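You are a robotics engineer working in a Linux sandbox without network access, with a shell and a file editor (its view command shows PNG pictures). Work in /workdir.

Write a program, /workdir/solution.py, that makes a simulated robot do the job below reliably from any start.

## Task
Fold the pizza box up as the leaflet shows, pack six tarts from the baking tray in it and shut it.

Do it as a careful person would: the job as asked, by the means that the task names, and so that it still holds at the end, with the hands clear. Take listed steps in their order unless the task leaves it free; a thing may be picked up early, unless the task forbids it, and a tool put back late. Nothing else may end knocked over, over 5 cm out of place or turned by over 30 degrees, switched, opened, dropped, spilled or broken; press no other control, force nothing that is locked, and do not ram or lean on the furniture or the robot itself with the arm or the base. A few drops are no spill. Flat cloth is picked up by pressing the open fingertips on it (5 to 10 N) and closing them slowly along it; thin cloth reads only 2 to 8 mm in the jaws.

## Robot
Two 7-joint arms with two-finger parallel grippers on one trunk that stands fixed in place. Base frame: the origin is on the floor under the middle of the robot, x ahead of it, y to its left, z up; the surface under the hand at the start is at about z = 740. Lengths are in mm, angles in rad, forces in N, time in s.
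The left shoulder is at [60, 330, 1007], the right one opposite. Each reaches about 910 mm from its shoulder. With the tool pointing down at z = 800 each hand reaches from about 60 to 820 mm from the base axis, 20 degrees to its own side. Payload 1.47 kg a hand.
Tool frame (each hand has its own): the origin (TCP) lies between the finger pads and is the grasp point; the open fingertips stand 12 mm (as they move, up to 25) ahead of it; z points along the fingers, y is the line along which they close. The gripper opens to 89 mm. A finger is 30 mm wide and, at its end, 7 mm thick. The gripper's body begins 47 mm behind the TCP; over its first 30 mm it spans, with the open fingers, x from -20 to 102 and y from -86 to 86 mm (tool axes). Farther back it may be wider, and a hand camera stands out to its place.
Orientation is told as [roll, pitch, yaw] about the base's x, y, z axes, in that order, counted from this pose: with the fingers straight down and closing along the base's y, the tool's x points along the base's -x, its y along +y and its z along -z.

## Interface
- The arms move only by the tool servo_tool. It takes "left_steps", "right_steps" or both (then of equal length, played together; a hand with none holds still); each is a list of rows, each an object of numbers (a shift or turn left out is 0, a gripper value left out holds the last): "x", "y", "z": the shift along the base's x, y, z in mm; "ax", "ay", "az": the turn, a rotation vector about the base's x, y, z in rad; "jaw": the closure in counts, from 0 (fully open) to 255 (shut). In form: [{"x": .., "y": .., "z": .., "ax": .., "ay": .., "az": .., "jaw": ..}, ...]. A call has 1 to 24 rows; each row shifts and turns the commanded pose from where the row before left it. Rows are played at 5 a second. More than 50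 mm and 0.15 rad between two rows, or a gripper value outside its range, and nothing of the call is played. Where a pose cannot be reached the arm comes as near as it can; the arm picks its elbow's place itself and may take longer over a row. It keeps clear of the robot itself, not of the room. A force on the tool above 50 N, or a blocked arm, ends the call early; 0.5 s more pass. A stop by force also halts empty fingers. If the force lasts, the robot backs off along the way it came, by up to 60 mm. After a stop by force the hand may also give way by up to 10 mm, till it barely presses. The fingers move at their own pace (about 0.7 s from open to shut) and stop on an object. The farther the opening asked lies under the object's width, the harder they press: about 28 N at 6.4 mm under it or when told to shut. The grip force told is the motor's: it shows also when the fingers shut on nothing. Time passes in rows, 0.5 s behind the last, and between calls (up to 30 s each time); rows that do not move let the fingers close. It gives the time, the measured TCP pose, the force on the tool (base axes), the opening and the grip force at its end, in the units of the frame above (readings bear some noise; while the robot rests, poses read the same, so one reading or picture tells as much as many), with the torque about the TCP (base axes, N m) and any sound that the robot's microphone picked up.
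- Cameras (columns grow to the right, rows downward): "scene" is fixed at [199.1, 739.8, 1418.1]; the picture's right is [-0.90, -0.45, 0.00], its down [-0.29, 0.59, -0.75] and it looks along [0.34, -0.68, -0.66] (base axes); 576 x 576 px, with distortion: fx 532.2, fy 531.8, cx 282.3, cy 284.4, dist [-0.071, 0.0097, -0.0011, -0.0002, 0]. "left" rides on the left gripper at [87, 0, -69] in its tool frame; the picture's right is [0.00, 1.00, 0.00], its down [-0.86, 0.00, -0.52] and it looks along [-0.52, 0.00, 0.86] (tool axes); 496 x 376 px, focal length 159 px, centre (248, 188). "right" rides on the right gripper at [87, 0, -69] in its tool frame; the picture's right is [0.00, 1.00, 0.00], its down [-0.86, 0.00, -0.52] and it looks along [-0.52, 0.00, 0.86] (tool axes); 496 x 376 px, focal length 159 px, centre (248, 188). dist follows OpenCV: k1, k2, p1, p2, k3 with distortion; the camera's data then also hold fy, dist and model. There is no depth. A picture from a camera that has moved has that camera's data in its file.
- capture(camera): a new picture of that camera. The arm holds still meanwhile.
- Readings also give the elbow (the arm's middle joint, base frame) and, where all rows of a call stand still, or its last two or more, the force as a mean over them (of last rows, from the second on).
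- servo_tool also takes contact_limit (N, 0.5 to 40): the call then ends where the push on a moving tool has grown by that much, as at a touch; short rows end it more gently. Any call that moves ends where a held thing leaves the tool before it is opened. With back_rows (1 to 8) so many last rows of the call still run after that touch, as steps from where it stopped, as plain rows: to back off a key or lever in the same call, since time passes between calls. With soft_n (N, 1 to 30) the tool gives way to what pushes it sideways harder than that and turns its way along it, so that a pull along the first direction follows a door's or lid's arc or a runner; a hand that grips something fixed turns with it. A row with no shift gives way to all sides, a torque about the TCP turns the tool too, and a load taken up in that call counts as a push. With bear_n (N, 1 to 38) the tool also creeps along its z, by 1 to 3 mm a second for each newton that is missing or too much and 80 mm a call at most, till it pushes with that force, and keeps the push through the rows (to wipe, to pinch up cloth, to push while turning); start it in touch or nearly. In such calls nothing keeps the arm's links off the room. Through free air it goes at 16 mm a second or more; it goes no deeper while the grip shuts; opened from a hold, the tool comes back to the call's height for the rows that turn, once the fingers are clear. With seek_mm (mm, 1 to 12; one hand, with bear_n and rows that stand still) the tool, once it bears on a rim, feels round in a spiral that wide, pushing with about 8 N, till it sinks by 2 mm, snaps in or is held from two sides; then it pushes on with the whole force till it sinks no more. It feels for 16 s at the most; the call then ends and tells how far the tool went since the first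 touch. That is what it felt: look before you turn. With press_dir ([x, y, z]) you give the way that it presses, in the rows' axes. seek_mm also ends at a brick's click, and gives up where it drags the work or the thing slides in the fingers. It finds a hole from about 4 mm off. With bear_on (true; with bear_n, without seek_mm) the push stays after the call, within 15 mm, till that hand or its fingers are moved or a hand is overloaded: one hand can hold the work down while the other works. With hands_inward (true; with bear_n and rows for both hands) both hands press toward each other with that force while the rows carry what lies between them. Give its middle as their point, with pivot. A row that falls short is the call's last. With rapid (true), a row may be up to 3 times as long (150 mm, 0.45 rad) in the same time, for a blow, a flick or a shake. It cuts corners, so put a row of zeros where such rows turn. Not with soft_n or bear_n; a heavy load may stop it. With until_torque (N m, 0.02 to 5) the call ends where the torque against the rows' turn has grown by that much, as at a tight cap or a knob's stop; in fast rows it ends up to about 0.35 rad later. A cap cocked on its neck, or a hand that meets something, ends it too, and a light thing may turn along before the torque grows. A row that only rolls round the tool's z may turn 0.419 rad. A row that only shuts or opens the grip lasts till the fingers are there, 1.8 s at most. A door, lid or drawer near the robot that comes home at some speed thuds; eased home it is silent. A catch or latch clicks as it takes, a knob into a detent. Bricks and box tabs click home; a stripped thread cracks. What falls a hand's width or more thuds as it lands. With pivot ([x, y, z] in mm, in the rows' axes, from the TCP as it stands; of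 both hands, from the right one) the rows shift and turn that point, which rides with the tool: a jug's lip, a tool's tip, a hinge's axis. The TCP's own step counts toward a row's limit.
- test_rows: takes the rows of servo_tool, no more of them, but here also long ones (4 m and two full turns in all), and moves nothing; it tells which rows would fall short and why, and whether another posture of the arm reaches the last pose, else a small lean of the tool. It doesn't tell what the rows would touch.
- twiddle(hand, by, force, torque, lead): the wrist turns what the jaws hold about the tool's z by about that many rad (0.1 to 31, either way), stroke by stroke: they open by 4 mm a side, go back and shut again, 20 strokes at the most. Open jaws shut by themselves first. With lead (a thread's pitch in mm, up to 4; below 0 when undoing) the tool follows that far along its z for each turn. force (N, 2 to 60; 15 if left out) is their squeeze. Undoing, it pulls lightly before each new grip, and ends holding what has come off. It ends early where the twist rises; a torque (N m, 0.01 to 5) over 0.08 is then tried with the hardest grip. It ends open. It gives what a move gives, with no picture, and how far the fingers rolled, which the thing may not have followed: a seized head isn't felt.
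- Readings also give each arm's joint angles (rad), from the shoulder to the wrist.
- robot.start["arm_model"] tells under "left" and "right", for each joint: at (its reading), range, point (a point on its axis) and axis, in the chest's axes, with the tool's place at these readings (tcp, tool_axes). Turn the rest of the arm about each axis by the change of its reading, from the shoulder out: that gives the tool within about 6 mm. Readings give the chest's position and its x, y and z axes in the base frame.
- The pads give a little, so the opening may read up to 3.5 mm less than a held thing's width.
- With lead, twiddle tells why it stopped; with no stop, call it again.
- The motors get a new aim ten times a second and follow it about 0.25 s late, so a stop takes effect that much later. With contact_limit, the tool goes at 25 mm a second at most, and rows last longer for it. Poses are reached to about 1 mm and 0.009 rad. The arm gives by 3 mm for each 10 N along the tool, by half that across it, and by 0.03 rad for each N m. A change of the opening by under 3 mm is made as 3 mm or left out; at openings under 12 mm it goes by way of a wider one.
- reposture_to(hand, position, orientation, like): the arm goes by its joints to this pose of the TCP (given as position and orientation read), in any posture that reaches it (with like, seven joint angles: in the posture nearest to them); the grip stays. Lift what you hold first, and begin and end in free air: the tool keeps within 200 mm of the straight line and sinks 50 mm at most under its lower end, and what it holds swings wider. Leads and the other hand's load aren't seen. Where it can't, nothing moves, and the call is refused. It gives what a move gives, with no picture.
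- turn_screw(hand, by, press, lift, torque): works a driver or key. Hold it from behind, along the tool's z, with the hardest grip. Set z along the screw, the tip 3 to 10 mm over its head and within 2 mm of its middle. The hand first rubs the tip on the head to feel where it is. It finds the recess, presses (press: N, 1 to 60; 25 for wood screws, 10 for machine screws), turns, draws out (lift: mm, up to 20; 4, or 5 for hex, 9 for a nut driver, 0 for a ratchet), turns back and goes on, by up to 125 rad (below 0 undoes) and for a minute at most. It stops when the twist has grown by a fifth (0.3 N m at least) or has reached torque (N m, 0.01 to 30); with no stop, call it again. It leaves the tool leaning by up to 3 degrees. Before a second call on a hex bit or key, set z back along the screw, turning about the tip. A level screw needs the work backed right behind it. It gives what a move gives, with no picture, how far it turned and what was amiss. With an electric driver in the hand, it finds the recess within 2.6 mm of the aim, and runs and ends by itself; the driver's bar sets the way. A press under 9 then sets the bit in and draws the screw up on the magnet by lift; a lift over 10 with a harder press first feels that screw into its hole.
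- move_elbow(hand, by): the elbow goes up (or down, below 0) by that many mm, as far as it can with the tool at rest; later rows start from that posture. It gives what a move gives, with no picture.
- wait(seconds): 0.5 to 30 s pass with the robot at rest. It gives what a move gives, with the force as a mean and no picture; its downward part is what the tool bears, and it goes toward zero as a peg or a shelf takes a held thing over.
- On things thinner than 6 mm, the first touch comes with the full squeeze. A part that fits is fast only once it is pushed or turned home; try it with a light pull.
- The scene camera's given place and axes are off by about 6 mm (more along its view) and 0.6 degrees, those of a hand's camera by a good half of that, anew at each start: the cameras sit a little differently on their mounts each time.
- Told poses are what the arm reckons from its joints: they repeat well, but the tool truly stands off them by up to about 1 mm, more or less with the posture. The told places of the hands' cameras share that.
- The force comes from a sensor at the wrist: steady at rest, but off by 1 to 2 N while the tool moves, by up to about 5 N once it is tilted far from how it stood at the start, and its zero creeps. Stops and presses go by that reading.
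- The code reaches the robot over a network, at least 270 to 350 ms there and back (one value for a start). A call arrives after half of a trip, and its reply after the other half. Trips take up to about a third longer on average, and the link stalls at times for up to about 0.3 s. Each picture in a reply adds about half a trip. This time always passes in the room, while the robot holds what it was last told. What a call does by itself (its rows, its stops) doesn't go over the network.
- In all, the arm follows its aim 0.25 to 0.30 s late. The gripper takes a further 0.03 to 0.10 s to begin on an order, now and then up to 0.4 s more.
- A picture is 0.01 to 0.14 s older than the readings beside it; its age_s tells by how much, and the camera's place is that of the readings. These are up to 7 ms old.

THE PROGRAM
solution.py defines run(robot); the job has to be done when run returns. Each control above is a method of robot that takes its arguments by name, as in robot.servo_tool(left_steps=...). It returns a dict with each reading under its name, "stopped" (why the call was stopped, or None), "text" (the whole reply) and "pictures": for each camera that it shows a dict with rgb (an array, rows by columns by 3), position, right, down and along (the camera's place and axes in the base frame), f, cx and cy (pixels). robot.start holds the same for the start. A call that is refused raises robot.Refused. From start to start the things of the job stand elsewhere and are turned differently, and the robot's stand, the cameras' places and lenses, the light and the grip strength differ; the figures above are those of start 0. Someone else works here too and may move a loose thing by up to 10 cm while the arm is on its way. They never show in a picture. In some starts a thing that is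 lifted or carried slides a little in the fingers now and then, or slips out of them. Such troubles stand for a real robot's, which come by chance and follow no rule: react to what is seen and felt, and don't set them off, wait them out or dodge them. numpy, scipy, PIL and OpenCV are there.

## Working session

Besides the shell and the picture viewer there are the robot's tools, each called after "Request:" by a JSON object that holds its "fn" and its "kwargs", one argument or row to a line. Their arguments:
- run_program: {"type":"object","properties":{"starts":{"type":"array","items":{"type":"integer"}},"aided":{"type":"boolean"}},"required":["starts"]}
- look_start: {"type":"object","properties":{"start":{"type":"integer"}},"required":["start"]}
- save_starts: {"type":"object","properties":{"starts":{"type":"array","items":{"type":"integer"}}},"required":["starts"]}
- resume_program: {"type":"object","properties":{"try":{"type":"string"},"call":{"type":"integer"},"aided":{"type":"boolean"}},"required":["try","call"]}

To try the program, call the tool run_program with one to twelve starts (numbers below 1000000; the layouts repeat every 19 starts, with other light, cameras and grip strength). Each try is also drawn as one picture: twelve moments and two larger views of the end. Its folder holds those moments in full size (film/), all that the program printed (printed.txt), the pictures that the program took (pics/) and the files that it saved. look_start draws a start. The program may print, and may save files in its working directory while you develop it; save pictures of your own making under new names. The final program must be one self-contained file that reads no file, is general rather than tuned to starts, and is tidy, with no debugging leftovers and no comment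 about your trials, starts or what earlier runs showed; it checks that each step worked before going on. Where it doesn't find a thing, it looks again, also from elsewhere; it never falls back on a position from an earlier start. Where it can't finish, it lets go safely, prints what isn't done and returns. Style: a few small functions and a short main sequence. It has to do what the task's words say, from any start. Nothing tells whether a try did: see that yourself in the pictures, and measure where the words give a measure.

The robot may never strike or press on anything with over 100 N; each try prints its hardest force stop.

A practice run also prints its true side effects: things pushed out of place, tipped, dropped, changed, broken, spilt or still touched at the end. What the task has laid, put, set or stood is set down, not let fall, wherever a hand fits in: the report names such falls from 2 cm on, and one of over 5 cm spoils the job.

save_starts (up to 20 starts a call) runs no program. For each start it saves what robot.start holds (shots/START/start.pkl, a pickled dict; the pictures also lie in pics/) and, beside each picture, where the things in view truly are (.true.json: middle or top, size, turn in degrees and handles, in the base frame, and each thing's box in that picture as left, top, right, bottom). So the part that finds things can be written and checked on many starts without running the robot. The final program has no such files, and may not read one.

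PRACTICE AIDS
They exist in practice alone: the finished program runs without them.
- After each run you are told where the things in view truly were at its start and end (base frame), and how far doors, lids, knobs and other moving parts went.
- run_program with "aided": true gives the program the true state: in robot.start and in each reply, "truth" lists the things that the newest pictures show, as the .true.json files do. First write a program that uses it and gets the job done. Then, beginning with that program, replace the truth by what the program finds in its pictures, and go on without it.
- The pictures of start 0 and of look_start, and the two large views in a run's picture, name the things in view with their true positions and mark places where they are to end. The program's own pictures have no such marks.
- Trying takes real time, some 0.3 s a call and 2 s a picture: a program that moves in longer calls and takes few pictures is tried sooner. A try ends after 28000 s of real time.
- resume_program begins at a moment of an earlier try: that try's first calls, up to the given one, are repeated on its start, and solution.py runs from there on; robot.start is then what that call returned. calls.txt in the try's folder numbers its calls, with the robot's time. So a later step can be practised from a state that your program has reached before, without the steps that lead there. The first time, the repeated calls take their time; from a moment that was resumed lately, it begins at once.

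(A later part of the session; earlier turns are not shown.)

```bash
cd /workdir && sed -n 1000,1460p solution.py
```

```text
    arms.go("right", inner_finger(18, 80, 29), count=4)


def press_front_home(job):
    """Press on the wall's top, so that the tabs go into their slots."""
    arms = job.arms
    top = tip_at(job.box.at(0, 6 - HALF_V, RIM), job.box.facing(180), 0)
    arms.land("right", top, 5, 25)
    give = arms.give("right")
    arms.go("right", *[top.shifted(-give @ UP * push) for push in (10, 15, 20, 25, 30, 30)], count=3)
    arms.go("right", top.shifted(UP * 25), count=3)


def fold_front(job):
    """Fold the front wall up and over the ears, until both tabs have clicked."""
    arms = job.arms
    for _ in attempts("the front wall does not lock", 5):
        if arms.heard.count("click") >= 2:
            break
        hold_down(job, "left")
        arms.go("left", bracing(job, job.box.way(0, -5)))
        bent = job.box.fold("top") > 0
        (catch_front if bent else lift_front)(job)
        if bent or raise_front(job):
            arms.go("left", job.pressing)
            roll_front_over(job)
            press_front_home(job)
        stand_back(job, "right")
    job.box = job.box.folded({"front": 89.5, "top": 90.0, "inner": 90.0,
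                              ("side", NEAR): 89.0, ("side", FAR): 89.0})
    let_up(job)


# ------------------------------------------------------------------------- the lid, wings and flap

WALL_MIDDLE = -98.0      # the v of the double front wall's middle


def with_front_at(box, x, y, yaw):
    return replace(box, x=x + WALL_MIDDLE * sin(yaw), y=y - WALL_MIDDLE * cos(yaw), yaw=yaw)


def grip_front(job):
    """Take the box by its front wall with the right hand."""
    arms = job.arms
    for _ in attempts("the front wall cannot be gripped", 4):
        if job.holder == "right":
            return
        box = job.measure("right")
        grip = Pose(box.at(0, WALL_MIDDLE, 14 + tip_length(9)), box.facing(180), 40.0)
        arms.settle("right", grip.shifted(UP * 50))
        if arms.go("right", grip, touch=6, step=10):
            arms.go("right", grip.opened(0), count=4)
        if 6 < arms.width("right") < 13:
            job.holder = "right"
        else:
            release_front(job)


def release_front(job):
    job.holder = None
    job.arms.go("right", job.arms.aim["right"].opened(40), count=3)
    job.arms.go("right", job.arms.aim["right"].shifted(UP * 70), step=25)


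def carrying(job, target):
    """The pose of the right hand that brings the box it holds to target."""
    grip, box = job.arms.aim["right"], job.box
    rotation = target.axes @ box.axes.T
    return Pose(target.at(0, 0) + rotation @ (grip.tcp - box.at(0, 0)), rotation @ grip.axes, 0.0)


def carry(job, x, y, yaw):
    grip_front(job)
    target = with_front_at(job.box, x, y, yaw)
    job.arms.go("right", carrying(job, target), step=15, count=int(abs(yaw - job.box.yaw) / 2) + 1)
    job.box = target


def tip_box(job, tilt):
    for angle in np.linspace(job.box.tilt, tilt, 6)[1:]:
        target = replace(job.box, tilt=angle)
        job.arms.go("right", carrying(job, target), count=2)
        job.box = target


def lid_place(job):
    return 535.0, max(160.0, tray_edge(job) + 75)


def pinching(box, name, u, v, slant, opening, back=0.0):
    """The left hand's jaws round a panel, tips at (u, v), pointing to the front but for slant."""
    axes = box.panel(name)[0] @ turn("z", slant) @ attitude(180, -90)
    return Pose(box.on(name, u, v) - axes[:, 2] * (tip_length(CARD) + back), axes, opening)


def pinch(job, grip):
    """Shut the left hand's jaws at this pose. True if they hold card."""
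    job.arms.go("left", grip.opened(0), count=5)
    return 1.5 < job.arms.width("left") < 6


def raise_lid(job):
    """Tip the box so that the flap comes off the table, pinch the flap and swing the back wall up."""
    arms = job.arms

    def at_flap(box, opening=0.0, back=0.0):
        return pinching(box, "flap", 0, FLAP_EDGE - 20, 0, opening, back)

    def swing(back, lid, tilt):
        target = replace(job.box, tilt=tilt).folded({"back": back, "lid": lid})
        arms.move({"left": [at_flap(target)], "right": [carrying(job, target)]}, count=4)
        job.box = target

    arms.go("left", tip_at(job.box.at(0, 200, 260), job.box.facing(180)))
    arms.go_home("left")
    carry(job, *lid_place(job), 25)
    for _ in attempts("the back wall does not stay raised", 4):
        box = job.measure("left", "back")
        if box.fold("back") > 22:
            return
        tip_box(job, 15)
        job.box = job.box.folded({"back": box.fold("back") - 3, "lid": -2.0})
        arms.go("left", Pose(box.at(0, 450, 220), box.facing(180, -45), 80), at_flap(job.box, 80, 60))
        arms.settle("left", at_flap(job.box, 80))
        if not pinch(job, at_flap(job.box)):
            arms.go("left", at_flap(job.box, 80), at_flap(job.box, 80, 60), count=4)
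            tip_box(job, 0)
            continue
        swing(5, 3, 10)
        swing(13, 5, 5)
        for back in (20, 35, 50, 65, 80, 90):
            swing(back, 8, 0)
        arms.wait(6)
        arms.go("left", *[at_flap(job.box.folded({"back": back, "lid": lid}))
                          for back, lid in ((80, 6), (70, 4), (60, 2), (48, 0))], count=2)
        job.box = job.box.folded({"back": 48.0, "lid": 0.0})
        arms.go("left", at_flap(job.box, 60), at_flap(job.box, 60, 60), count=4)
        job.box = job.box.folded({"back": 35.0, "lid": 4.0})


class Bend(NamedTuple):
    """How a wing or the flap is folded."""
    name: object
    grip: tuple          # u, v and slant of the pinch
    top: float           # bent to this angle for `dwell` seconds, it will rest at `rest`
    dwell: float
    rest: float
    yaws: tuple          # the box is turned meanwhile, which keeps the left arm within its reach


BENDS = (Bend(("wing", FAR), (118.4, 275, -70), 146, 8, 86, (46, 30)),
         Bend(("wing", NEAR), (-119.4, 290, 60), 146, 8, 86, (-10, -2)),
         Bend("flap", (0, FLAP_EDGE - 18, 0), 115, 0.5, 60, (25, 25)))


def bend_panel(job, bend):
    """Pinch a panel, bend it over and let it go at the angle at which it will rest."""
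    arms, first, now = job.arms, job.box, job.box.fold(bend.name)
    x, y, _ = first.at(0, WALL_MIDDLE)

    def swing(start, end):
        angles = np.linspace(start, end, int(abs(end - start) / 6) + 2)
        yaws = first.yaw - bend.yaws[0] + np.interp(angles, (now, bend.top), bend.yaws)
        boxes = [with_front_at(first, x, y, yaw).folded({bend.name: angle}) for angle, yaw in zip(angles, yaws)]
        arms.move({"left": [pinching(box, bend.name, *bend.grip, 0) for box in boxes],
                   "right": [carrying(job, box) for box in boxes]})
        job.box = boxes[-1]

    def at(opening, back=0.0):
        return pinching(job.box, bend.name, *bend.grip, opening, back)

    arms.go("left", at(70, 35).shifted(UP * 90), step=30)
    arms.settle("left", at(70, 35), at(70), step=25)
    if pinch(job, at(70)):
        swing(now, bend.top)
        arms.wait(bend.dwell)
        swing(bend.top, bend.rest)
    arms.go("left", at(30), count=3)
    arms.go("left", at(30, 100), step=25)


def fold_wings_and_flap(job):
    for bend in BENDS:
        for _ in attempts("a wing or the flap does not stay folded", 4):
            if job.box.fold(bend.name) > bend.rest - 12:
                break
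            job.arms.go_home("left")
            carry(job, *lid_place(job), bend.yaws[0])
            job.measure("left", "back", bend.name)
            bend_panel(job, bend)
            job.measure("left", "back", bend.name)


def set_by_tray(job):
    carry(job, 440, tray_edge(job) + 40, 0)
    release_front(job)


# ------------------------------------------------------------------------------------------- tarts

SLOTS = [(56, 50), (-56, 50), (0, 30), (56, -25), (-56, -25), (0, -45)]
AROUND, HOLDING, LETTING_GO = 70.0, 44.5, 60.0      # the jaws' openings at a tart
CARRIED = 55.0           # a tart lifted so high clears the walls


def tart_axes(*places):
    """Fingers down, leaning away from the robot as far as it takes to reach all these places."""
    for lean in (0, 8, 16, 24, 32):
        axes = attitude(180, 0, -lean)
        wrists = [at_tart(place, axes, 75, AROUND).tcp - WRIST * axes[:, 2] for place in places]
        if all(np.linalg.norm(wrist - SHOULDER["right"]) < REACH for wrist in wrists):
            break
    return axes


def at_tart(place, axes, height, opening):
    """The pose that has a tart between the jaws, when it is so high above this place on the tray."""
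    tips = 8 + FINGER * abs(axes[2, 0])
    centre = np.r_[place[:2], TABLE + 18 + height]
    return Pose(centre + axes[:, 2] * ((18 - tips) / -axes[2, 2] - tip_length(TART)), axes, opening)


def finger_room(box, tart, others, twist):
    """How clear the open fingers stay of the other tarts and the walls, with the hand turned so."""
    corners = [tart + turn("z", twist) @ [x, y, 0] for x in (-FINGER, 0, FINGER) for y in (-39, 39)]
    gaps = [np.linalg.norm((corner - other)[:2]) - TART / 2 - 4 for corner in corners for other in others]
    walls = [abs(np.abs((corner - box.at(0, 0)) @ box.axes)[:2].max() - HALF_U) - 18 for corner in corners]
    return min(gaps + walls)


def choose_tart(job, tarts):
    """The tart that is easiest to take, and the turn of the hand for it."""
    def ease(choice):
        tart, twist = choice
        others = [other for other in tarts if other is not tart] + [job.box.at(*slot) for slot in job.packed]
        return min(finger_room(job.box, tart, others, twist), 5) - abs(twist) / 30 - tart[0] / 1000

    return max(((tart, twist) for tart in tarts for twist in range(-75, 76, 15)), key=ease)


def holds_tart(arms):
    return 38 < arms.width("right") < 54 and arms.squeeze("right") > 0.9


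def take_tart(job, tart, axes):
    """Follow a tart down by eye, take it gently and lift it. True if the jaws were shut on it."""
    arms = job.arms
    for height in (75, 28):
        arms.go("right", *[at_tart(tart, axes, height, AROUND)] * 2, step=30)
        seen = [found for found in find_tarts(job.view("right"), tart, 60) if near(found, [tart], 22)]
        if not seen:
            return False
        tart = seen[0]
    if not arms.go("right", at_tart(tart, axes, 25, AROUND), at_tart(tart, axes, 0, AROUND), step=4, touch=2.5):
        return False
    job.source = at_tart(tart, axes, 0, HOLDING)
    arms.go("right", *[job.source.opened(HOLDING + gap) for gap in (10.5, 7, 3.5, 0, 0)], count=2)
    if not holds_tart(arms):
        arms.go("right", job.source.opened(AROUND), count=3)
        return False
    arms.go("right", job.source.shifted(UP * CARRIED), step=15)
    return True


def set_tart(job, slots, axes):
    """Set the tart down in the first of these slots that is clear; note it if it was not lost on the way."""
    arms = job.arms
    for slot in slots:
        goal = job.box.at(*slot)
        arms.go("right", *[at_tart(goal, axes, height, HOLDING) for height in (CARRIED, 28)], step=25)
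        arms.go("right", at_tart(goal, axes, -3, HOLDING), step=5, touch=3)
        if arms.pose("right").tcp[2] < at_tart(goal, axes, 11, HOLDING).tcp[2] or not holds_tart(arms):
            job.packed += [slot] * holds_tart(arms)
            arms.go("right", arms.aim["right"].opened(LETTING_GO), count=3)
            return
        arms.go("right", at_tart(goal, axes, CARRIED, HOLDING), step=15)
    raise Trouble("there is no room for a tart")


def check_box(job):
    """Look into the box, strike empty slots off the list and return the tarts that lie astray in it."""
    box = job.measure("right")
    inside = [tart for tart in find_tarts(job.view("right"), box.at(0, 0), 130) if box.holds(tart)]
    job.packed = [slot for slot in job.packed if near(box.at(*slot), inside, 16)]
    return [tart for tart in inside if not near(tart, [box.at(*slot) for slot in job.packed], 16)]


def behind_lid(box):
    """Where the left hand waits."""
    return Pose(box.at(-30, 360, 290), box.facing(180, -35), SLACK)


def pack_tarts(job):
    arms = job.arms
    arms.go("left", behind_lid(job.box))
    for _ in attempts("not all six tarts are packed", 18):
        pose = arms.aim["right"]
        arms.go("right", pose.shifted(UP * max(0, TABLE + 110 - pose.tcp[2])), step=25)
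        astray = check_box(job)
        free = [slot for slot in SLOTS if slot not in job.packed]
        if not free:
            return
        tarts = astray or survey(job, len(free))
        if tarts:
            tart, twist = choose_tart(job, tarts)
            axes = tart_axes(tart, job.box.at(*free[0]))
            if take_tart(job, tart, turn("z", twist) @ axes):
                set_tart(job, free, axes)


# ---------------------------------------------------------------------------------------- shutting

# From open to shut; in the last state but one the flap lies on the front wall.
LID_STATES = [{"back": back, "lid": lid, "flap": 86 if lid > 90 else 54} for back, lid in (
    (31, 0), (38, 6), (45, 14), (50, 24), (55, 33), (60, 42), (63, 50), (66, 56), (69, 60), (75, 61),
    (81, 65), (85, 71), (88, 78), (89, 86), (87, 93))]
# The angles of the back wall and the lid, where the finger pushes, and how the hand leans.
LID_STAGES = [(42, 6, 170, 55), (55, 9, 165, 48), (70, 13, 155, 40), (85, 18, 145, 32), (90, 28, 130, 26),
              (90, 36, 120, 22), (90, 42, 110, 20), (90, 48, 100, 20), (90, 54, 90, 20), (90, 60, 82, 20)]


def pushing_lid(box, back, lid, reach, lean, opening=0.0):
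    """The left hand's front finger on the lid's outside, `reach` from the lid's crease."""
    box = box.folded({"back": back, "lid": lid})
    axes, inward = box.facing(180, -lean), box.panel("lid")[0][:, 2]
    corners = [(0, 0, 0), (0, 7, 0), (0, 13, -5)] + [(0, -7, 0)] * (opening == 0)
    proud = max(inward @ axes @ corner for corner in corners)
    return tip_at(box.on("lid", 0, LID_CREASE + reach, -CARD / 2 - proud), axes, opening, opening / 2)


def swing_lid(job):
    """Push the lid over from wherever it stands, until its flap hangs above the front wall."""
    arms, box = job.arms, job.box
    back, lid = box.fold("back"), box.fold("lid")
    stages = [stage for stage in LID_STAGES if stage[0] + stage[1] > back + lid + 5] or LID_STAGES[-1:]
    (_, _, reach, lean), behind = stages[0], -box.panel("lid")[0][:, 2]
    arms.go("left", behind_lid(box).opened(0),
            pushing_lid(box, back, lid, reach + 15, lean).shifted(behind * 40),
            pushing_lid(box, back, lid, reach + 2, lean).shifted(behind * 12))
    arms.go("left", *[pushing_lid(box, *stage) for stage in stages], count=3)
    arms.go("left", *[pushing_lid(box, 90, 60, 80, 20, opening) for opening in range(15, 86, 7)])
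    arms.go("left", pushing_lid(box, 90, 65, 79, 20, 85), count=3)


def tuck_flap(job):
    """Push the flap in with a finger of the right hand while the left one lowers the lid."""
    arms, box = job.arms, job.box

    def tucking(v, height):
        return tip_at(box.at(0, v, height), box.facing(180, 45), 60, 30)

    arms.move({"right": [tucking(-135, 88)], "left": [pushing_lid(box, 90, 75, 79, 20, 85)]}, count=5)
    arms.go("right", *[tucking(v, height) for v, height in (
        (-108, 83), (-101, 79), (-94, 77), (-88, 75), (-82, 75), (-77, 75))], count=3)
    for lid, v, height in ((78, -79, 67), (81, -81, 60), (84, -83, 57)):
        arms.move({"right": [tucking(v, height)], "left": [pushing_lid(box, 90, lid, 78, 20, 85)]}, count=3)
    arms.go("right", tucking(-100, 58), tucking(-130, 75), count=3)


def lift_flap(job):
    """Get under a flap that lies on the front wall, and raise it above the wall."""
    job.arms.go("right", *[tip_at(job.box.at(0, v, height), job.box.facing(180, 45), 0) for v, height in (
        (-170, 90), (-145, 18), (-112, 18), (-110, 53), (-110, 53), (-150, 53))], count=4)


def press_lid(job):
    """Press the lid home and take both hands away."""
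    arms, box = job.arms, job.box
    arms.go("left", *[pushing_lid(box, 90, lid, 77, 16, 85) for lid in (86, 89, 91, 93)], count=3)
    arms.wait(3)
    leave = pushing_lid(box, 90, 90, 70, 16, 85)
    arms.go("left", leave.shifted(UP * 10), leave.shifted(UP * 100), count=3)
    arms.move({"left": [behind_lid(box)], "right": [arms.aim["right"].shifted(box.way(0, -70, 75))]})


def shut_lid(job):
    """Shut the lid with the left hand, while the right one steadies the box by its front wall."""
    arms = job.arms
    for _ in attempts("the lid does not stay shut", 4):
        box = job.measure("right", states=LID_STATES)
        down = box.fold("back") + box.fold("lid") > 168
        if down and box.fold("flap") > 75:
            return
        if down:
            swing_lid(job)
            lift_flap(job)
        else:
            arms.land("right", tip_at(box.at(0, -94, RIM + 5), box.facing(180, 45), 0), 12, 40)
            swing_lid(job)
            rest = arms.pose("right").opened(0)
            arms.go("right", rest.shifted(box.way(0, -3, 3)), rest.shifted(box.way(0, -45, 15)), count=3)
        tuck_flap(job)
        press_lid(job)


# ----------------------------------------------------------------------------------------- the job

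def put_back(job):
    """Set the tart in the right hand down where it was taken."""
    arms, source = job.arms, job.source
    here = arms.pose("right").opened(HOLDING)
    high = source.shifted(UP * CARRIED)
    arms.go("right", here._replace(tcp=np.r_[here.tcp[:2], high.tcp[2]]), high, step=20)
    arms.go("right", source, step=5, touch=3)
    arms.go("right", arms.aim["right"].opened(LETTING_GO), count=3)


def let_go(job):
    """Free both hands from whatever they were doing, the one that holds the box last."""
    arms = job.arms
    for hand in sorted(HANDS, key=lambda hand: hand == job.holder):
        with suppress(Trouble, job.robot.Refused):
            if hand == "right" and job.box and job.box.tilt:
                tip_box(job, 0)
            if hand == "right" and job.source and holds_tart(arms):
                put_back(job)
        with suppress(Trouble, job.robot.Refused):
            pose = arms.pose(hand).shifted(UP * 2)
            if 1.5 < pose.opening < 15 and arms.squeeze(hand) > 10:
                pose = pose.opened(30)
            back = pose.shifted(-90 * pose.axes[:, 2])
            arms.go(hand, pose, count=4)
            arms.go(hand, back, back.shifted(UP * max(0, TABLE + 250 - back.tcp[2])), step=25)
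    for hand in reversed(HANDS):
        arms.go_home(hand)
    job.holder = None
    job.box = job.box and replace(job.box, tilt=0.0)


def persist(job, step):
    """Do a step, and begin it anew with free hands where it fails. True once it has worked."""
    for _ in range(4):
        try:
            step(job)
            return True
        except (Trouble, job.robot.Refused) as trouble:
            print("Letting go:", trouble)
            let_go(job)
    return False


STEPS = (("bring the blank into reach", bring_blank), ("fold the sides up", fold_sides),
         ("fold the ears in", fold_ears), ("fold and lock the front wall", fold_front),
         ("raise the back wall", raise_lid), ("fold the wings and the flap", fold_wings_and_flap),
         ("set the box by the tray", set_by_tray), ("pack the tarts", pack_tarts), ("shut the lid", shut_lid))


def run(robot):
    job = Job(robot)
    for number, (_, step) in enumerate(STEPS):
        if not persist(job, step):
            print("Not done:", ", ".join(name for name, _ in STEPS[number:]))
            return
    print("The box is folded, packed with six tarts and shut.")
```

```bash
cd /workdir && ls runs/103_start3008 && wc -l runs/103_start3008/calls.txt && head -5 runs/103_start3008/calls.txt && grep -n -i -E "force|limit|reposture" runs/103_start3008/calls.txt | head -40
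```

```text
calls.txt
film
film.png
pics
printed.txt
solution.py
501 runs/103_start3008/calls.txt
1 0.2 s capture
2 5.8 s reposture_to
3 9.3 s reposture_to
4 11.8 s servo_tool
5 12.2 s capture
2:2 5.8 s reposture_to
3:3 9.3 s reposture_to
125:125 309.9 s reposture_to
126:126 312.2 s reposture_to
148:148 366.9 s reposture_to
149:149 369.9 s reposture_to
276:276 709.2 s reposture_to
306:306 779.0 s reposture_to
321:321 829.6 s reposture_to
336:336 879.0 s reposture_to
```

```bash
cd /workdir && sed -n 85,175p runs/103_start3008/calls.txt | tr '\n' ';'; echo; ls runs/103_start3008/pics | head -80 | tr '\n' ' '
```

```text
85 203.1 s servo_tool;86 203.4 s capture;87 204.0 s capture;88 211.0 s servo_tool;89 214.9 s servo_tool;90 215.3 s capture;91 219.7 s servo_tool;92 222.4 s servo_tool;93 227.7 s servo_tool;94 229.1 s servo_tool;95 230.9 s servo_tool;96 231.3 s capture;97 233.1 s servo_tool;98 233.5 s capture;99 238.1 s servo_tool;100 241.4 s servo_tool;101 244.3 s servo_tool;102 248.4 s servo_tool;103 250.7 s servo_tool;104 252.0 s servo_tool;105 257.7 s servo_tool;106 260.4 s servo_tool;107 261.8 s servo_tool;108 263.1 s servo_tool;109 264.4 s servo_tool;110 275.2 s wait;111 278.1 s servo_tool;112 279.2 s servo_tool;113 281.2 s servo_tool;114 281.5 s capture;115 284.1 s servo_tool;116 284.4 s capture;117 289.2 s servo_tool;118 292.5 s servo_tool;119 295.4 s servo_tool;120 297.9 s servo_tool;121 299.6 s servo_tool;122 302.3 s servo_tool;123 304.0 s servo_tool;124 307.1 s servo_tool;125 309.9 s reposture_to;126 312.2 s reposture_to;127 314.1 s servo_tool;128 318.2 s servo_tool;129 318.5 s capture;130 323.8 s servo_tool;131 326.6 s servo_tool;132 331.9 s servo_tool;133 333.2 s servo_tool;134 335.1 s servo_tool;135 335.5 s capture;136 337.3 s servo_tool;137 337.7 s capture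;138 340.3 s servo_tool;139 340.7 s capture;140 345.6 s servo_tool;141 349.0 s servo_tool;142 351.9 s servo_tool;143 354.7 s servo_tool;144 356.4 s servo_tool;145 359.1 s servo_tool;146 360.9 s servo_tool;147 364.0 s servo_tool;148 366.9 s reposture_to;149 369.9 s reposture_to;150 371.8 s servo_tool;151 375.7 s servo_tool;152 376.0 s capture;153 380.5 s servo_tool;154 382.4 s servo_tool;155 387.8 s servo_tool;156 389.1 s servo_tool;157 391.6 s servo_tool;158 391.9 s capture;159 393.8 s servo_tool;160 394.2 s capture;161 397.0 s servo_tool;162 397.3 s capture;163 402.1 s servo_tool;164 405.4 s servo_tool;165 408.4 s servo_tool;166 412.5 s servo_tool;167 414.6 s servo_tool;168 415.9 s servo_tool;169 421.7 s servo_tool;170 424.4 s servo_tool;171 425.8 s servo_tool;172 427.1 s servo_tool;173 428.4 s servo_tool;174 439.2 s wait;175 442.3 s servo_tool;
000_left.json 000_left.png 000_right.json 000_right.png 000_scene.json 000_scene.png 001_left.json 001_left.png 007_right.json 007_right.png 009_right.json 009_right.png 013_left.json 013_left.png 021_left.json 021_left.png 029_left.json 029_left.png 041_left.json 041_left.png 049_left.json 049_left.png 060_left.json 060_left.png 068_left.json 068_left.png 078_left.json 078_left.png 086_left.json 086_left.png 096_left.json 096_left.png 103_left.json 103_left.png 106_left.json 106_left.png 107_right.json 107_right.png 109_left.json 109_left.png 110_right.json 110_right.png 112_left.json 112_left.png 113_right.json 113_right.png 117_right.json 117_right.png 124_left.json 124_left.png 126_left.json 126_left.png 146_left.json 146_left.png 148_left.json 148_left.png 163_right.json 163_right.png 170_left.json 170_left.png 172_left.json 172_left.png 174_left.json 174_left.png 189_right.json 189_right.png 196_left.json 196_left.png 198_left.json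 198_left.png 200_left.json 200_left.png 218_left.json 218_left.png 236_left.json 236_left.png 238_left.json 238_left.png 246_left.json 246_left.png 
```

Request:
{"fn": "run_program", "kwargs": {
  "starts": [81000,81001,81002,81003,81004,81005]
}}

```text
start 81000: the program ran to its end; ended at 897 s after 381 calls; force stops 0; side effects: none; picture: runs/104_start81000/film.png
truly, at the start (base frame, mm): pizza box middle [647.0, 189.0, 741.0], turned 1.0 degrees; tart middle [578.0, -125.0, 754.0], turned -154.0 degrees; pizza box inside top [647.0, 191.0, 743.0], turned 1.0 degrees; tart middle [497.0, -211.0, 754.0], turned 149.0 degrees; tart middle [662.0, -122.0, 754.0], turned -40.0 degrees; tart middle [494.0, -128.0, 754.0], turned 92.0 degrees; tart middle [581.0, -208.0, 754.0], turned -97.0 degrees; tart middle [664.0, -205.0, 754.0], turned 17.0 degrees; pizza box left side middle [527.0, 187.0, 741.0], turned to 0.0 degrees (shut 90.0, open 0.0); pizza box left front ear middle [529.0, 61.0, 741.0], turned to -0.0 degrees (shut 90.0, open 0.0); pizza box left back ear middle [526.0, 311.0, 741.0], turned to 0.0 degrees (shut 90.0, open 0.0); pizza box front wall middle [648.0, 65.0, 741.0], turned to -0.0 degrees (shut 90.0, open 0.0); baking tray middle [579.0, -167.0, 744.0], turned 92.0 degrees; pizza box wall top middle [649.0, 39.0, 741.0], turned to 0.0 degrees (shut 90.0, open 0.0); pizza box inner wall middle [649.0, 14.0, 741.0], turned to 0.0 degrees (shut 90.0, open 0.0); pizza box back wall middle [645.0, 313.0, 741.0], turned to -0.0 degrees (shut 90.0, open 0.0)
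truly, at the end (base frame, mm): pizza box middle [440.0, 65.0, 741.0], turned 0.0 degrees; tart middle [498.0, 115.0, 753.0], turned 149.0 degrees; pizza box inside top [440.0, 67.0, 743.0], turned 0.0 degrees; tart middle [386.0, 113.0, 753.0], turned 92.0 degrees; pizza box wall top middle [441.0, -33.0, 786.0], turned to 91.9 degrees (shut 90.0, open 0.0); pizza box front wall middle [441.0, -37.0, 764.0], turned to 89.4 degrees (shut 90.0, open 0.0); pizza box inner wall middle [441.0, -30.0, 764.0], turned to 87.2 degrees (shut 90.0, open 0.0); pizza box lid flap middle [441.0, -25.0, 762.0], turned to 86.5 degrees (shut 90.0, open 0.0); pizza box lid middle [440.0, 71.0, 783.0], turned to 93.4 degrees (shut 90.0, open 0.0); pizza box right front ear middle [509.0, -33.0, 764.0], turned to 89.6 degrees (shut 90.0, open 0.0); pizza box left lid wing middle [347.0, 68.0, 766.0], turned to 87.7 degrees (shut 90.0, open 0.0); pizza box left side middle [344.0, 65.0, 764.0], turned to 90.0 degrees (shut 90.0, open 0.0); pizza box right lid wing middle [533.0, 69.0, 766.0], turned to 87.7 degrees (shut 90.0, open 0.0); pizza box right side middle [537.0, 66.0, 764.0], turned to 90.0 degrees (shut 90.0, open 0.0); pizza box left back ear middle [368.0, 163.0, 764.0], turned to 89.5 degrees (shut 90.0, open 0.0); pizza box back wall middle [440.0, 167.0, 764.0], turned to 88.5 degrees (shut 90.0, open 0.0)
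truly, parts that move: pizza box left side turns from 90 (shut) to 0 (open) degrees: 0 at the start, 0 to 152.4 on the way, 90 at the end; pizza box left front ear turns from 90 (shut) to 0 (open) degrees: -0 at the start, -51.5 to 152.5 on the way, 89.6 at the end; pizza box left back ear turns from 90 (shut) to 0 (open) degrees: 0 at the start, -51.5 to 150.6 on the way, 89.5 at the end; pizza box front wall turns from 90 (shut) to 0 (open) degrees: -0 at the start, -0 to 90.7 on the way, 89.4 at the end; pizza box wall top turns from 90 (shut) to 0 (open) degrees: 0 at the start, 0 to 98.5 on the way, 91.9 at the end; pizza box inner wall turns from 90 (shut) to 0 (open) degrees: 0 at the start, 0 to 109.8 on the way, 87.2 at the end; pizza box back wall turns from 90 (shut) to 0 (open) degrees: -0 at the start, -2.4 to 90.5 on the way, 88.5 at the end; pizza box left lid wing turns from 90 (shut) to 0 (open) degrees: 0 at the start, -0.7 to 144.1 on the way, 87.7 at the end
The box is folded, packed with six tarts and shut.

start 81001: the program ran to its end; ended at 965 s after 418 calls; force stops 0; side effects: none; picture: runs/104_start81001/film.png
truly, at the start (base frame, mm): pizza box middle [428.0, 122.0, 741.0], turned 25.0 degrees; tart middle [534.0, -142.0, 754.0], turned 80.0 degrees; pizza box inside top [428.0, 123.0, 743.0], turned 25.0 degrees; tart middle [601.0, -238.0, 754.0], turned -109.0 degrees; tart middle [699.0, -172.0, 754.0], turned -52.0 degrees; tart middle [616.0, -157.0, 754.0], turned -166.0 degrees; tart middle [684.0, -253.0, 754.0], turned 5.0 degrees; tart middle [519.0, -223.0, 754.0], turned 137.0 degrees; pizza box front wall middle [481.0, 9.0, 741.0], turned to -0.0 degrees (shut 90.0, open 0.0); pizza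 box right front ear middle [590.0, 57.0, 741.0], turned to -0.0 degrees (shut 90.0, open 0.0); pizza box right side middle [536.0, 172.0, 741.0], turned to 0.0 degrees (shut 90.0, open 0.0); pizza box wall top middle [492.0, -14.0, 741.0], turned to 0.0 degrees (shut 90.0, open 0.0); pizza box inner wall middle [502.0, -37.0, 741.0], turned to 0.0 degrees (shut 90.0, open 0.0); pizza box left front ear middle [374.0, -44.0, 741.0], turned to -0.0 degrees (shut 90.0, open 0.0); baking tray middle [609.0, -198.0, 744.0], turned 80.0 degrees; pizza box left side middle [320.0, 71.0, 741.0], turned to 0.0 degrees (shut 90.0, open 0.0)
truly, at the end (base frame, mm): pizza box middle [438.0, 39.0, 741.0], turned 0.0 degrees; tart middle [496.0, 88.0, 753.0], turned 136.0 degrees; pizza box inside top [438.0, 41.0, 743.0], turned 0.0 degrees; tart middle [382.0, 90.0, 753.0], turned 80.0 degrees; pizza box wall top middle [438.0, -59.0, 786.0], turned to 92.1 degrees (shut 90.0, open 0.0); pizza box front wall middle [438.0, -63.0, 764.0], turned to 89.4 degrees (shut 90.0, open 0.0); pizza box inner wall middle [438.0, -56.0, 764.0], turned to 87.0 degrees (shut 90.0, open 0.0); pizza box lid flap middle [438.0, -51.0, 762.0], turned to 85.1 degrees (shut 90.0, open 0.0); pizza box lid middle [438.0, 46.0, 783.0], turned to 94.6 degrees (shut 90.0, open 0.0); pizza box left lid wing middle [346.0, 44.0, 766.0], turned to 87.7 degrees (shut 90.0, open 0.0); pizza box left side middle [342.0, 39.0, 764.0], turned to 90.0 degrees (shut 90.0, open 0.0); pizza box right lid wing middle [531.0, 44.0, 766.0], turned to 87.7 degrees (shut 90.0, open 0.0); pizza box right side middle [535.0, 39.0, 764.0], turned to 90.2 degrees (shut 90.0, open 0.0); pizza box left back ear middle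 [368.0, 138.0, 764.0], turned to 89.4 degrees (shut 90.0, open 0.0); pizza box back wall middle [439.0, 142.0, 764.0], turned to 87.3 degrees (shut 90.0, open 0.0); pizza box right back ear middle [510.0, 137.0, 764.0], turned to 89.4 degrees (shut 90.0, open 0.0)
truly, parts that move: pizza box front wall turns from 90 (shut) to 0 (open) degrees: -0 at the start, -0 to 90.7 on the way, 89.4 at the end; pizza box right front ear turns from 90 (shut) to 0 (open) degrees: -0 at the start, -72.9 to 153.6 on the way, 89.6 at the end; pizza box right side turns from 90 (shut) to 0 (open) degrees: 0 at the start, -0.1 to 158.9 on the way, 90.2 at the end; pizza box wall top turns from 90 (shut) to 0 (open) degrees: 0 at the start, 0 to 98.5 on the way, 92.1 at the end; pizza box inner wall turns from 90 (shut) to 0 (open) degrees: 0 at the start, 0 to 109.4 on the way, 87 at the end; pizza box left front ear turns from 90 (shut) to 0 (open) degrees: -0 at the start, -50.4 to 150 on the way, 89.6 at the end; pizza box left side turns from 90 (shut) to 0 (open) degrees: 0 at the start, 0 to 152.1 on the way, 90 at the end; pizza box right lid wing turns from 90 (shut) to 0 (open) degrees: 0 at the start, -1.5 to 144.4 on the way, 87.7 at the end
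The box is folded, packed with six tarts and shut.

start 81002: the program ran to its end; ended at 994 s after 424 calls; force stops 0; side effects: none; picture: runs/104_start81002/film.png
truly, at the start (base frame, mm): pizza box middle [607.0, 254.0, 741.0], turned 11.0 degrees; tart middle [660.0, -113.0, 754.0], turned -98.0 degrees; pizza box inside top [606.0, 256.0, 743.0], turned 11.0 degrees; tart middle [744.0, -111.0, 754.0], turned 16.0 degrees; tart middle [658.0, -30.0, 754.0], turned -155.0 degrees; tart middle [574.0, -31.0, 754.0], turned 91.0 degrees; tart middle [576.0, -114.0, 754.0], turned 148.0 degrees; tart middle [742.0, -28.0, 754.0], turned -41.0 degrees; pizza box left side middle [490.0, 231.0, 741.0], turned to 0.0 degrees (shut 90.0, open 0.0); baking tray middle [659.0, -71.0, 744.0], turned 91.0 degrees; rinse arm middle [655.0, -260.0, 762.0], turned 0.0 degrees; pizza box left front ear middle [514.0, 107.0, 741.0], turned to -0.0 degrees (shut 90.0, open 0.0); pizza box left back ear middle [466.0, 352.0, 741.0], turned to 0.0 degrees (shut 90.0, open 0.0); wash arm middle [655.0, -335.0, 764.0], turned 0.0 degrees; pizza box front wall middle [631.0, 132.0, 741.0], turned to -0.0 degrees (shut 90.0, open 0.0); pizza box inner wall middle [641.0, 82.0, 741.0], turned to 0.0 degrees (shut 90.0, open 0.0)
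truly, at the end (base frame, mm): pizza box middle [437.0, 155.0, 741.0], turned 0.0 degrees; pizza box inside top [437.0, 157.0, 743.0], turned 0.0 degrees; tart middle [436.0, 186.0, 753.0], turned -153.0 degrees; pizza box wall top middle [436.0, 57.0, 786.0], turned to 91.9 degrees (shut 90.0, open 0.0); pizza box front wall middle [436.0, 53.0, 764.0], turned to 89.4 degrees (shut 90.0, open 0.0); pizza box inner wall middle [436.0, 61.0, 764.0], turned to 87.2 degrees (shut 90.0, open 0.0); pizza box lid flap middle [436.0, 65.0, 762.0], turned to 85.2 degrees (shut 90.0, open 0.0); pizza box lid middle [437.0, 162.0, 784.0], turned to 94.4 degrees (shut 90.0, open 0.0); pizza box left lid wing middle [344.0, 160.0, 766.0], turned to 87.7 degrees (shut 90.0, open 0.0); pizza box left side middle [340.0, 156.0, 764.0], turned to 90.2 degrees (shut 90.0, open 0.0); pizza box right lid wing middle [530.0, 159.0, 766.0], turned to 87.7 degrees (shut 90.0, open 0.0); pizza box right side middle [533.0, 155.0, 764.0], turned to 90.1 degrees (shut 90.0, open 0.0); pizza box left back ear middle [366.0, 254.0, 764.0], turned to 89.4 degrees (shut 90.0, open 0.0); pizza box back wall middle [437.0, 258.0, 764.0], turned to 87.3 degrees (shut 90.0, open 0.0); pizza box right back ear middle [508.0, 253.0, 764.0], turned to 89.4 degrees (shut 90.0, open 0.0); baking tray middle [659.0, -71.0, 744.0], turned 91.0 degrees
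truly, parts that move: pizza box left side turns from 90 (shut) to 0 (open) degrees: 0 at the start, 0 to 152.1 on the way, 90.2 at the end; pizza box left front ear turns from 90 (shut) to 0 (open) degrees: -0 at the start, -50.4 to 150.2 on the way, 89.6 at the end; pizza box left back ear turns from 90 (shut) to 0 (open) degrees: 0 at the start, -50.3 to 150.9 on the way, 89.4 at the end; pizza box front wall turns from 90 (shut) to 0 (open) degrees: -0 at the start, -0 to 90.7 on the way, 89.4 at the end; pizza box inner wall turns from 90 (shut) to 0 (open) degrees: 0 at the start, 0 to 109.3 on the way, 87.2 at the end; pizza box left lid wing turns from 90 (shut) to 0 (open) degrees: 0 at the start, -0.2 to 144.7 on the way, 87.7 at the end; pizza box lid turns from 90 (shut) to 0 (open) degrees: 0 at the start, -1.4 to 94.4 on the way, 94.4 at the end; pizza box lid flap turns from 90 (shut) to 0 (open) degrees: 0 at the start, -5.2 to 113.6 on the way, 85.2 at the end
The box is folded, packed with six tarts and shut.

start 81003: the program ran to its end; ended at 1043 s after 447 calls; force stops 0; side effects: none; picture: runs/104_start81003/film.png
truly, at the start (base frame, mm): pizza box middle [473.0, 272.0, 742.0], turned 39.0 degrees; tart middle [678.0, 35.0, 754.0], turned -37.0 degrees; pizza box inside top [472.0, 274.0, 743.0], turned 39.0 degrees; tart middle [511.0, 20.0, 754.0], turned 95.0 degrees; tart middle [602.0, -55.0, 754.0], turned -94.0 degrees; tart middle [518.0, -62.0, 754.0], turned 152.0 degrees; tart middle [595.0, 27.0, 754.0], turned -151.0 degrees; tart middle [686.0, -48.0, 754.0], turned 20.0 degrees; pizza box back wall middle [395.0, 368.0, 741.0], turned to -0.0 degrees (shut 90.0, open 0.0); pizza box right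 side middle [566.0, 348.0, 741.0], turned to -0.0 degrees (shut 90.0, open 0.0); pizza box right back ear middle [487.0, 443.0, 742.0], turned to 0.0 degrees (shut 90.0, open 0.0); pizza box left side middle [381.0, 197.0, 742.0], turned to 0.0 degrees (shut 90.0, open 0.0); pizza box front wall middle [552.0, 176.0, 741.0], turned to -0.0 degrees (shut 90.0, open 0.0); rinse arm middle [605.0, -210.0, 762.0], turned 0.0 degrees; pizza box left back ear middle [303.0, 292.0, 742.0], turned to 0.0 degrees (shut 90.0, open 0.0); pizza box right front ear middle [646.0, 250.0, 742.0], turned to -0.0 degrees (shut 90.0, open 0.0)
truly, at the end (base frame, mm): pizza box middle [437.0, 220.0, 741.0], turned 0.0 degrees; pizza box inside top [437.0, 221.0, 743.0], turned 0.0 degrees; tart middle [381.0, 269.0, 753.0], turned 152.0 degrees; tart middle [382.0, 194.0, 753.0], turned -37.0 degrees; pizza box wall top middle [436.0, 121.0, 786.0], turned to 92.3 degrees (shut 90.0, open 0.0); pizza box front wall middle [436.0, 118.0, 764.0], turned to 89.4 degrees (shut 90.0, open 0.0); pizza box inner wall middle [436.0, 125.0, 764.0], turned to 86.8 degrees (shut 90.0, open 0.0); pizza box lid flap middle [436.0, 129.0, 762.0], turned to 85.0 degrees (shut 90.0, open 0.0); pizza box lid middle [437.0, 227.0, 783.0], turned to 94.6 degrees (shut 90.0, open 0.0); pizza box right front ear middle [504.0, 121.0, 764.0], turned to 89.6 degrees (shut 90.0, open 0.0); pizza box left lid wing middle [344.0, 224.0, 766.0], turned to 87.7 degrees (shut 90.0, open 0.0); pizza box left side middle [340.0, 220.0, 764.0], turned to 90.2 degrees (shut 90.0, open 0.0); pizza box right lid wing middle [529.0, 224.0, 766.0], turned to 87.7 degrees (shut 90.0, open 0.0); pizza box right side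 middle [533.0, 219.0, 764.0], turned to 90.0 degrees (shut 90.0, open 0.0); pizza box left back ear middle [366.0, 318.0, 764.0], turned to 89.4 degrees (shut 90.0, open 0.0); pizza box back wall middle [437.0, 322.0, 764.0], turned to 87.3 degrees (shut 90.0, open 0.0)
truly, parts that move: pizza box back wall turns from 90 (shut) to 0 (open) degrees: -0 at the start, -2.4 to 90.6 on the way, 87.3 at the end; pizza box right side turns from 90 (shut) to 0 (open) degrees: -0 at the start, -0.1 to 158.5 on the way, 90 at the end; pizza box right back ear turns from 90 (shut) to 0 (open) degrees: 0 at the start, -71.4 to 153.6 on the way, 89.4 at the end; pizza box left side turns from 90 (shut) to 0 (open) degrees: 0 at the start, 0 to 152.4 on the way, 90.2 at the end; pizza box front wall turns from 90 (shut) to 0 (open) degrees: -0 at the start, -0 to 90.7 on the way, 89.4 at the end; pizza box left back ear turns from 90 (shut) to 0 (open) degrees: 0 at the start, -51.6 to 151.2 on the way, 89.4 at the end; pizza box right front ear turns from 90 (shut) to 0 (open) degrees: -0 at the start, -71.4 to 150.5 on the way, 89.6 at the end; pizza box right lid wing turns from 90 (shut) to 0 (open) degrees: 0 at the start, -1.5 to 144.7 on the way, 87.7 at the end
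The box is folded, packed with six tarts and shut.

start 81004: the program ran to its end; ended at 941 s after 400 calls; force stops 0; side effects: none; picture: runs/104_start81004/film.png
truly, at the start (base frame, mm): pizza box middle [576.0, 196.0, 741.0], turned -3.0 degrees; tart middle [712.0, -80.0, 754.0], turned -157.0 degrees; pizza box inside top [576.0, 198.0, 743.0], turned -3.0 degrees; tart middle [628.0, -79.0, 754.0], turned 89.0 degrees; tart middle [796.0, -81.0, 754.0], turned -43.0 degrees; tart middle [711.0, -163.0, 754.0], turned -100.0 degrees; tart middle [795.0, -164.0, 754.0], turned 14.0 degrees; tart middle [627.0, -162.0, 754.0], turned 146.0 degrees; pizza box left side middle [457.0, 203.0, 741.0], turned to 0.0 degrees (shut 90.0, open 0.0); pizza box left front ear middle [449.0, 77.0, 741.0], turned to -0.0 degrees (shut 90.0, open 0.0); pizza box left back ear middle [465.0, 327.0, 741.0], turned to 0.0 degrees (shut 90.0, open 0.0); pizza box front wall middle [568.0, 72.0, 741.0], turned to -0.0 degrees (shut 90.0, open 0.0); pizza box wall top middle [567.0, 46.0, 741.0], turned to 0.0 degrees (shut 90.0, open 0.0); pizza box back wall middle [583.0, 320.0, 741.0], turned to -0.0 degrees (shut 90.0, open 0.0); pizza box inner wall middle [565.0, 21.0, 741.0], turned to 0.0 degrees (shut 90.0, open 0.0); pizza box left lid wing middle [481.0, 449.0, 741.0], turned to 0.0 degrees (shut 90.0, open 0.0)
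truly, at the end (base frame, mm): pizza box middle [438.0, 103.0, 741.0], turned 0.0 degrees; pizza box inside top [438.0, 105.0, 743.0], turned 0.0 degrees; pizza box wall top middle [438.0, 4.0, 786.0], turned to 92.5 degrees (shut 90.0, open 0.0); pizza box front wall middle [438.0, 1.0, 764.0], turned to 89.4 degrees (shut 90.0, open 0.0); pizza box inner wall middle [438.0, 8.0, 764.0], turned to 86.6 degrees (shut 90.0, open 0.0); pizza box lid flap middle [438.0, 13.0, 762.0], turned to 85.0 degrees (shut 90.0, open 0.0); pizza box lid middle [438.0, 110.0, 783.0], turned to 94.6 degrees (shut 90.0, open 0.0); pizza box left lid wing middle [346.0, 108.0, 765.0], turned to 87.7 degrees (shut 90.0, open 0.0); pizza box left side middle [342.0, 103.0, 764.0], turned to 90.2 degrees (shut 90.0, open 0.0); pizza box right lid wing middle [531.0, 107.0, 765.0], turned to 87.7 degrees (shut 90.0, open 0.0); pizza box right side middle [535.0, 103.0, 764.0], turned to 90.3 degrees (shut 90.0, open 0.0); pizza box left back ear middle [368.0, 202.0, 764.0], turned to 89.4 degrees (shut 90.0, open 0.0); pizza box back wall middle [439.0, 206.0, 764.0], turned to 87.3 degrees (shut 90.0, open 0.0); pizza box right back ear middle [510.0, 201.0, 764.0], turned to 89.4 degrees (shut 90.0, open 0.0); baking tray middle [712.0, -121.0, 744.0], turned 89.0 degrees
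truly, parts that move: pizza box left side turns from 90 (shut) to 0 (open) degrees: 0 at the start, 0 to 151.5 on the way, 90.2 at the end; pizza box left front ear turns from 90 (shut) to 0 (open) degrees: -0 at the start, -48.3 to 151.8 on the way, 89.6 at the end; pizza box left back ear turns from 90 (shut) to 0 (open) degrees: 0 at the start, -48.3 to 149.6 on the way, 89.4 at the end; pizza box front wall turns from 90 (shut) to 0 (open) degrees: -0 at the start, -0 to 90.7 on the way, 89.4 at the end; pizza box wall top turns from 90 (shut) to 0 (open) degrees: 0 at the start, 0 to 98.5 on the way, 92.5 at the end; pizza box back wall turns from 90 (shut) to 0 (open) degrees: -0 at the start, -2.4 to 90.5 on the way, 87.3 at the end; pizza box inner wall turns from 90 (shut) to 0 (open) degrees: 0 at the start, 0 to 108.7 on the way, 86.6 at the end; pizza box left lid wing turns from 90 (shut) to 0 (open) degrees: 0 at the start, 0 to 145.6 on the way, 87.7 at the end
The box is folded, packed with six tarts and shut.

start 81005: the program ran to its end; ended at 974 s after 435 calls; force stops 0; side effects: none; picture: runs/104_start81005/film.png
truly, at the start (base frame, mm): pizza box middle [637.0, 188.0, 741.0], turned -27.0 degrees; tart middle [541.0, -202.0, 754.0], turned 144.0 degrees; pizza box inside top [638.0, 190.0, 743.0], turned -27.0 degrees; tart middle [624.0, -206.0, 754.0], turned -102.0 degrees; tart middle [708.0, -210.0, 754.0], turned 12.0 degrees; tart middle [545.0, -119.0, 754.0], turned 87.0 degrees; tart middle [628.0, -123.0, 754.0], turned -159.0 degrees; tart middle [712.0, -127.0, 754.0], turned -45.0 degrees; pizza box left front ear middle [474.0, 129.0, 741.0], turned to -0.0 degrees (shut 90.0, open 0.0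); pizza box left side middle [531.0, 242.0, 741.0], turned to 0.0 degrees (shut 90.0, open 0.0); baking tray middle [626.0, -164.0, 744.0], turned 87.0 degrees; pizza box front wall middle [581.0, 77.0, 741.0], turned to -0.0 degrees (shut 90.0, open 0.0); pizza box wall top middle [569.0, 54.0, 741.0], turned to 0.0 degrees (shut 90.0, open 0.0); pizza box inner wall middle [557.0, 32.0, 741.0], turned to 0.0 degrees (shut 90.0, open 0.0); rinse arm middle [655.0, -360.0, 762.0], turned 0.0 degrees; wash arm middle [655.0, -435.0, 764.0], turned 0.0 degrees
truly, at the end (base frame, mm): pizza box middle [438.0, 65.0, 741.0], turned 0.0 degrees; tart middle [495.0, 114.0, 753.0], turned 144.0 degrees; pizza box inside top [438.0, 67.0, 743.0], turned 0.0 degrees; tart middle [382.0, 114.0, 753.0], turned 87.0 degrees; pizza box wall top middle [439.0, -34.0, 786.0], turned to 92.1 degrees (shut 90.0, open 0.0); pizza box front wall middle [439.0, -37.0, 764.0], turned to 89.4 degrees (shut 90.0, open 0.0); pizza box inner wall middle [439.0, -30.0, 764.0], turned to 87.0 degrees (shut 90.0, open 0.0); pizza box lid flap middle [439.0, -25.0, 762.0], turned to 85.2 degrees (shut 90.0, open 0.0); pizza box lid middle [438.0, 72.0, 784.0], turned to 94.5 degrees (shut 90.0, open 0.0); pizza box right front ear middle [507.0, -33.0, 764.0], turned to 89.6 degrees (shut 90.0, open 0.0); pizza box left lid wing middle [346.0, 69.0, 766.0], turned to 87.7 degrees (shut 90.0, open 0.0); pizza box left side middle [342.0, 65.0, 764.0], turned to 90.2 degrees (shut 90.0, open 0.0); pizza box right lid wing middle [531.0, 70.0, 766.0], turned to 87.7 degrees (shut 90.0, open 0.0); pizza box right side middle [535.0, 65.0, 764.0], turned to 90.2 degrees (shut 90.0, open 0.0);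 pizza box left back ear middle [367.0, 163.0, 764.0], turned to 89.4 degrees (shut 90.0, open 0.0); pizza box back wall middle [438.0, 168.0, 764.0], turned to 87.3 degrees (shut 90.0, open 0.0)
truly, parts that move: pizza box left front ear turns from 90 (shut) to 0 (open) degrees: -0 at the start, -60.2 to 152.6 on the way, 89.6 at the end; pizza box left side turns from 90 (shut) to 0 (open) degrees: 0 at the start, 0 to 154.9 on the way, 90.2 at the end; pizza box front wall turns from 90 (shut) to 0 (open) degrees: -0 at the start, -0 to 90.7 on the way, 89.4 at the end; pizza box wall top turns from 90 (shut) to 0 (open) degrees: 0 at the start, 0 to 98.6 on the way, 92.1 at the end; pizza box inner wall turns from 90 (shut) to 0 (open) degrees: 0 at the start, 0 to 109.4 on the way, 87 at the end; pizza box left lid wing turns from 90 (shut) to 0 (open) degrees: 0 at the start, -1.3 to 144.1 on the way, 87.7 at the end; pizza box left back ear turns from 90 (shut) to 0 (open) degrees: 0 at the start, -60.1 to 150.1 on the way, 89.4 at the end; pizza box right front ear turns from 90 (shut) to 0 (open) degrees: -0 at the start, -71.1 to 152.6 on the way, 89.6 at the end
The box is folded, packed with six tarts and shut.
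```

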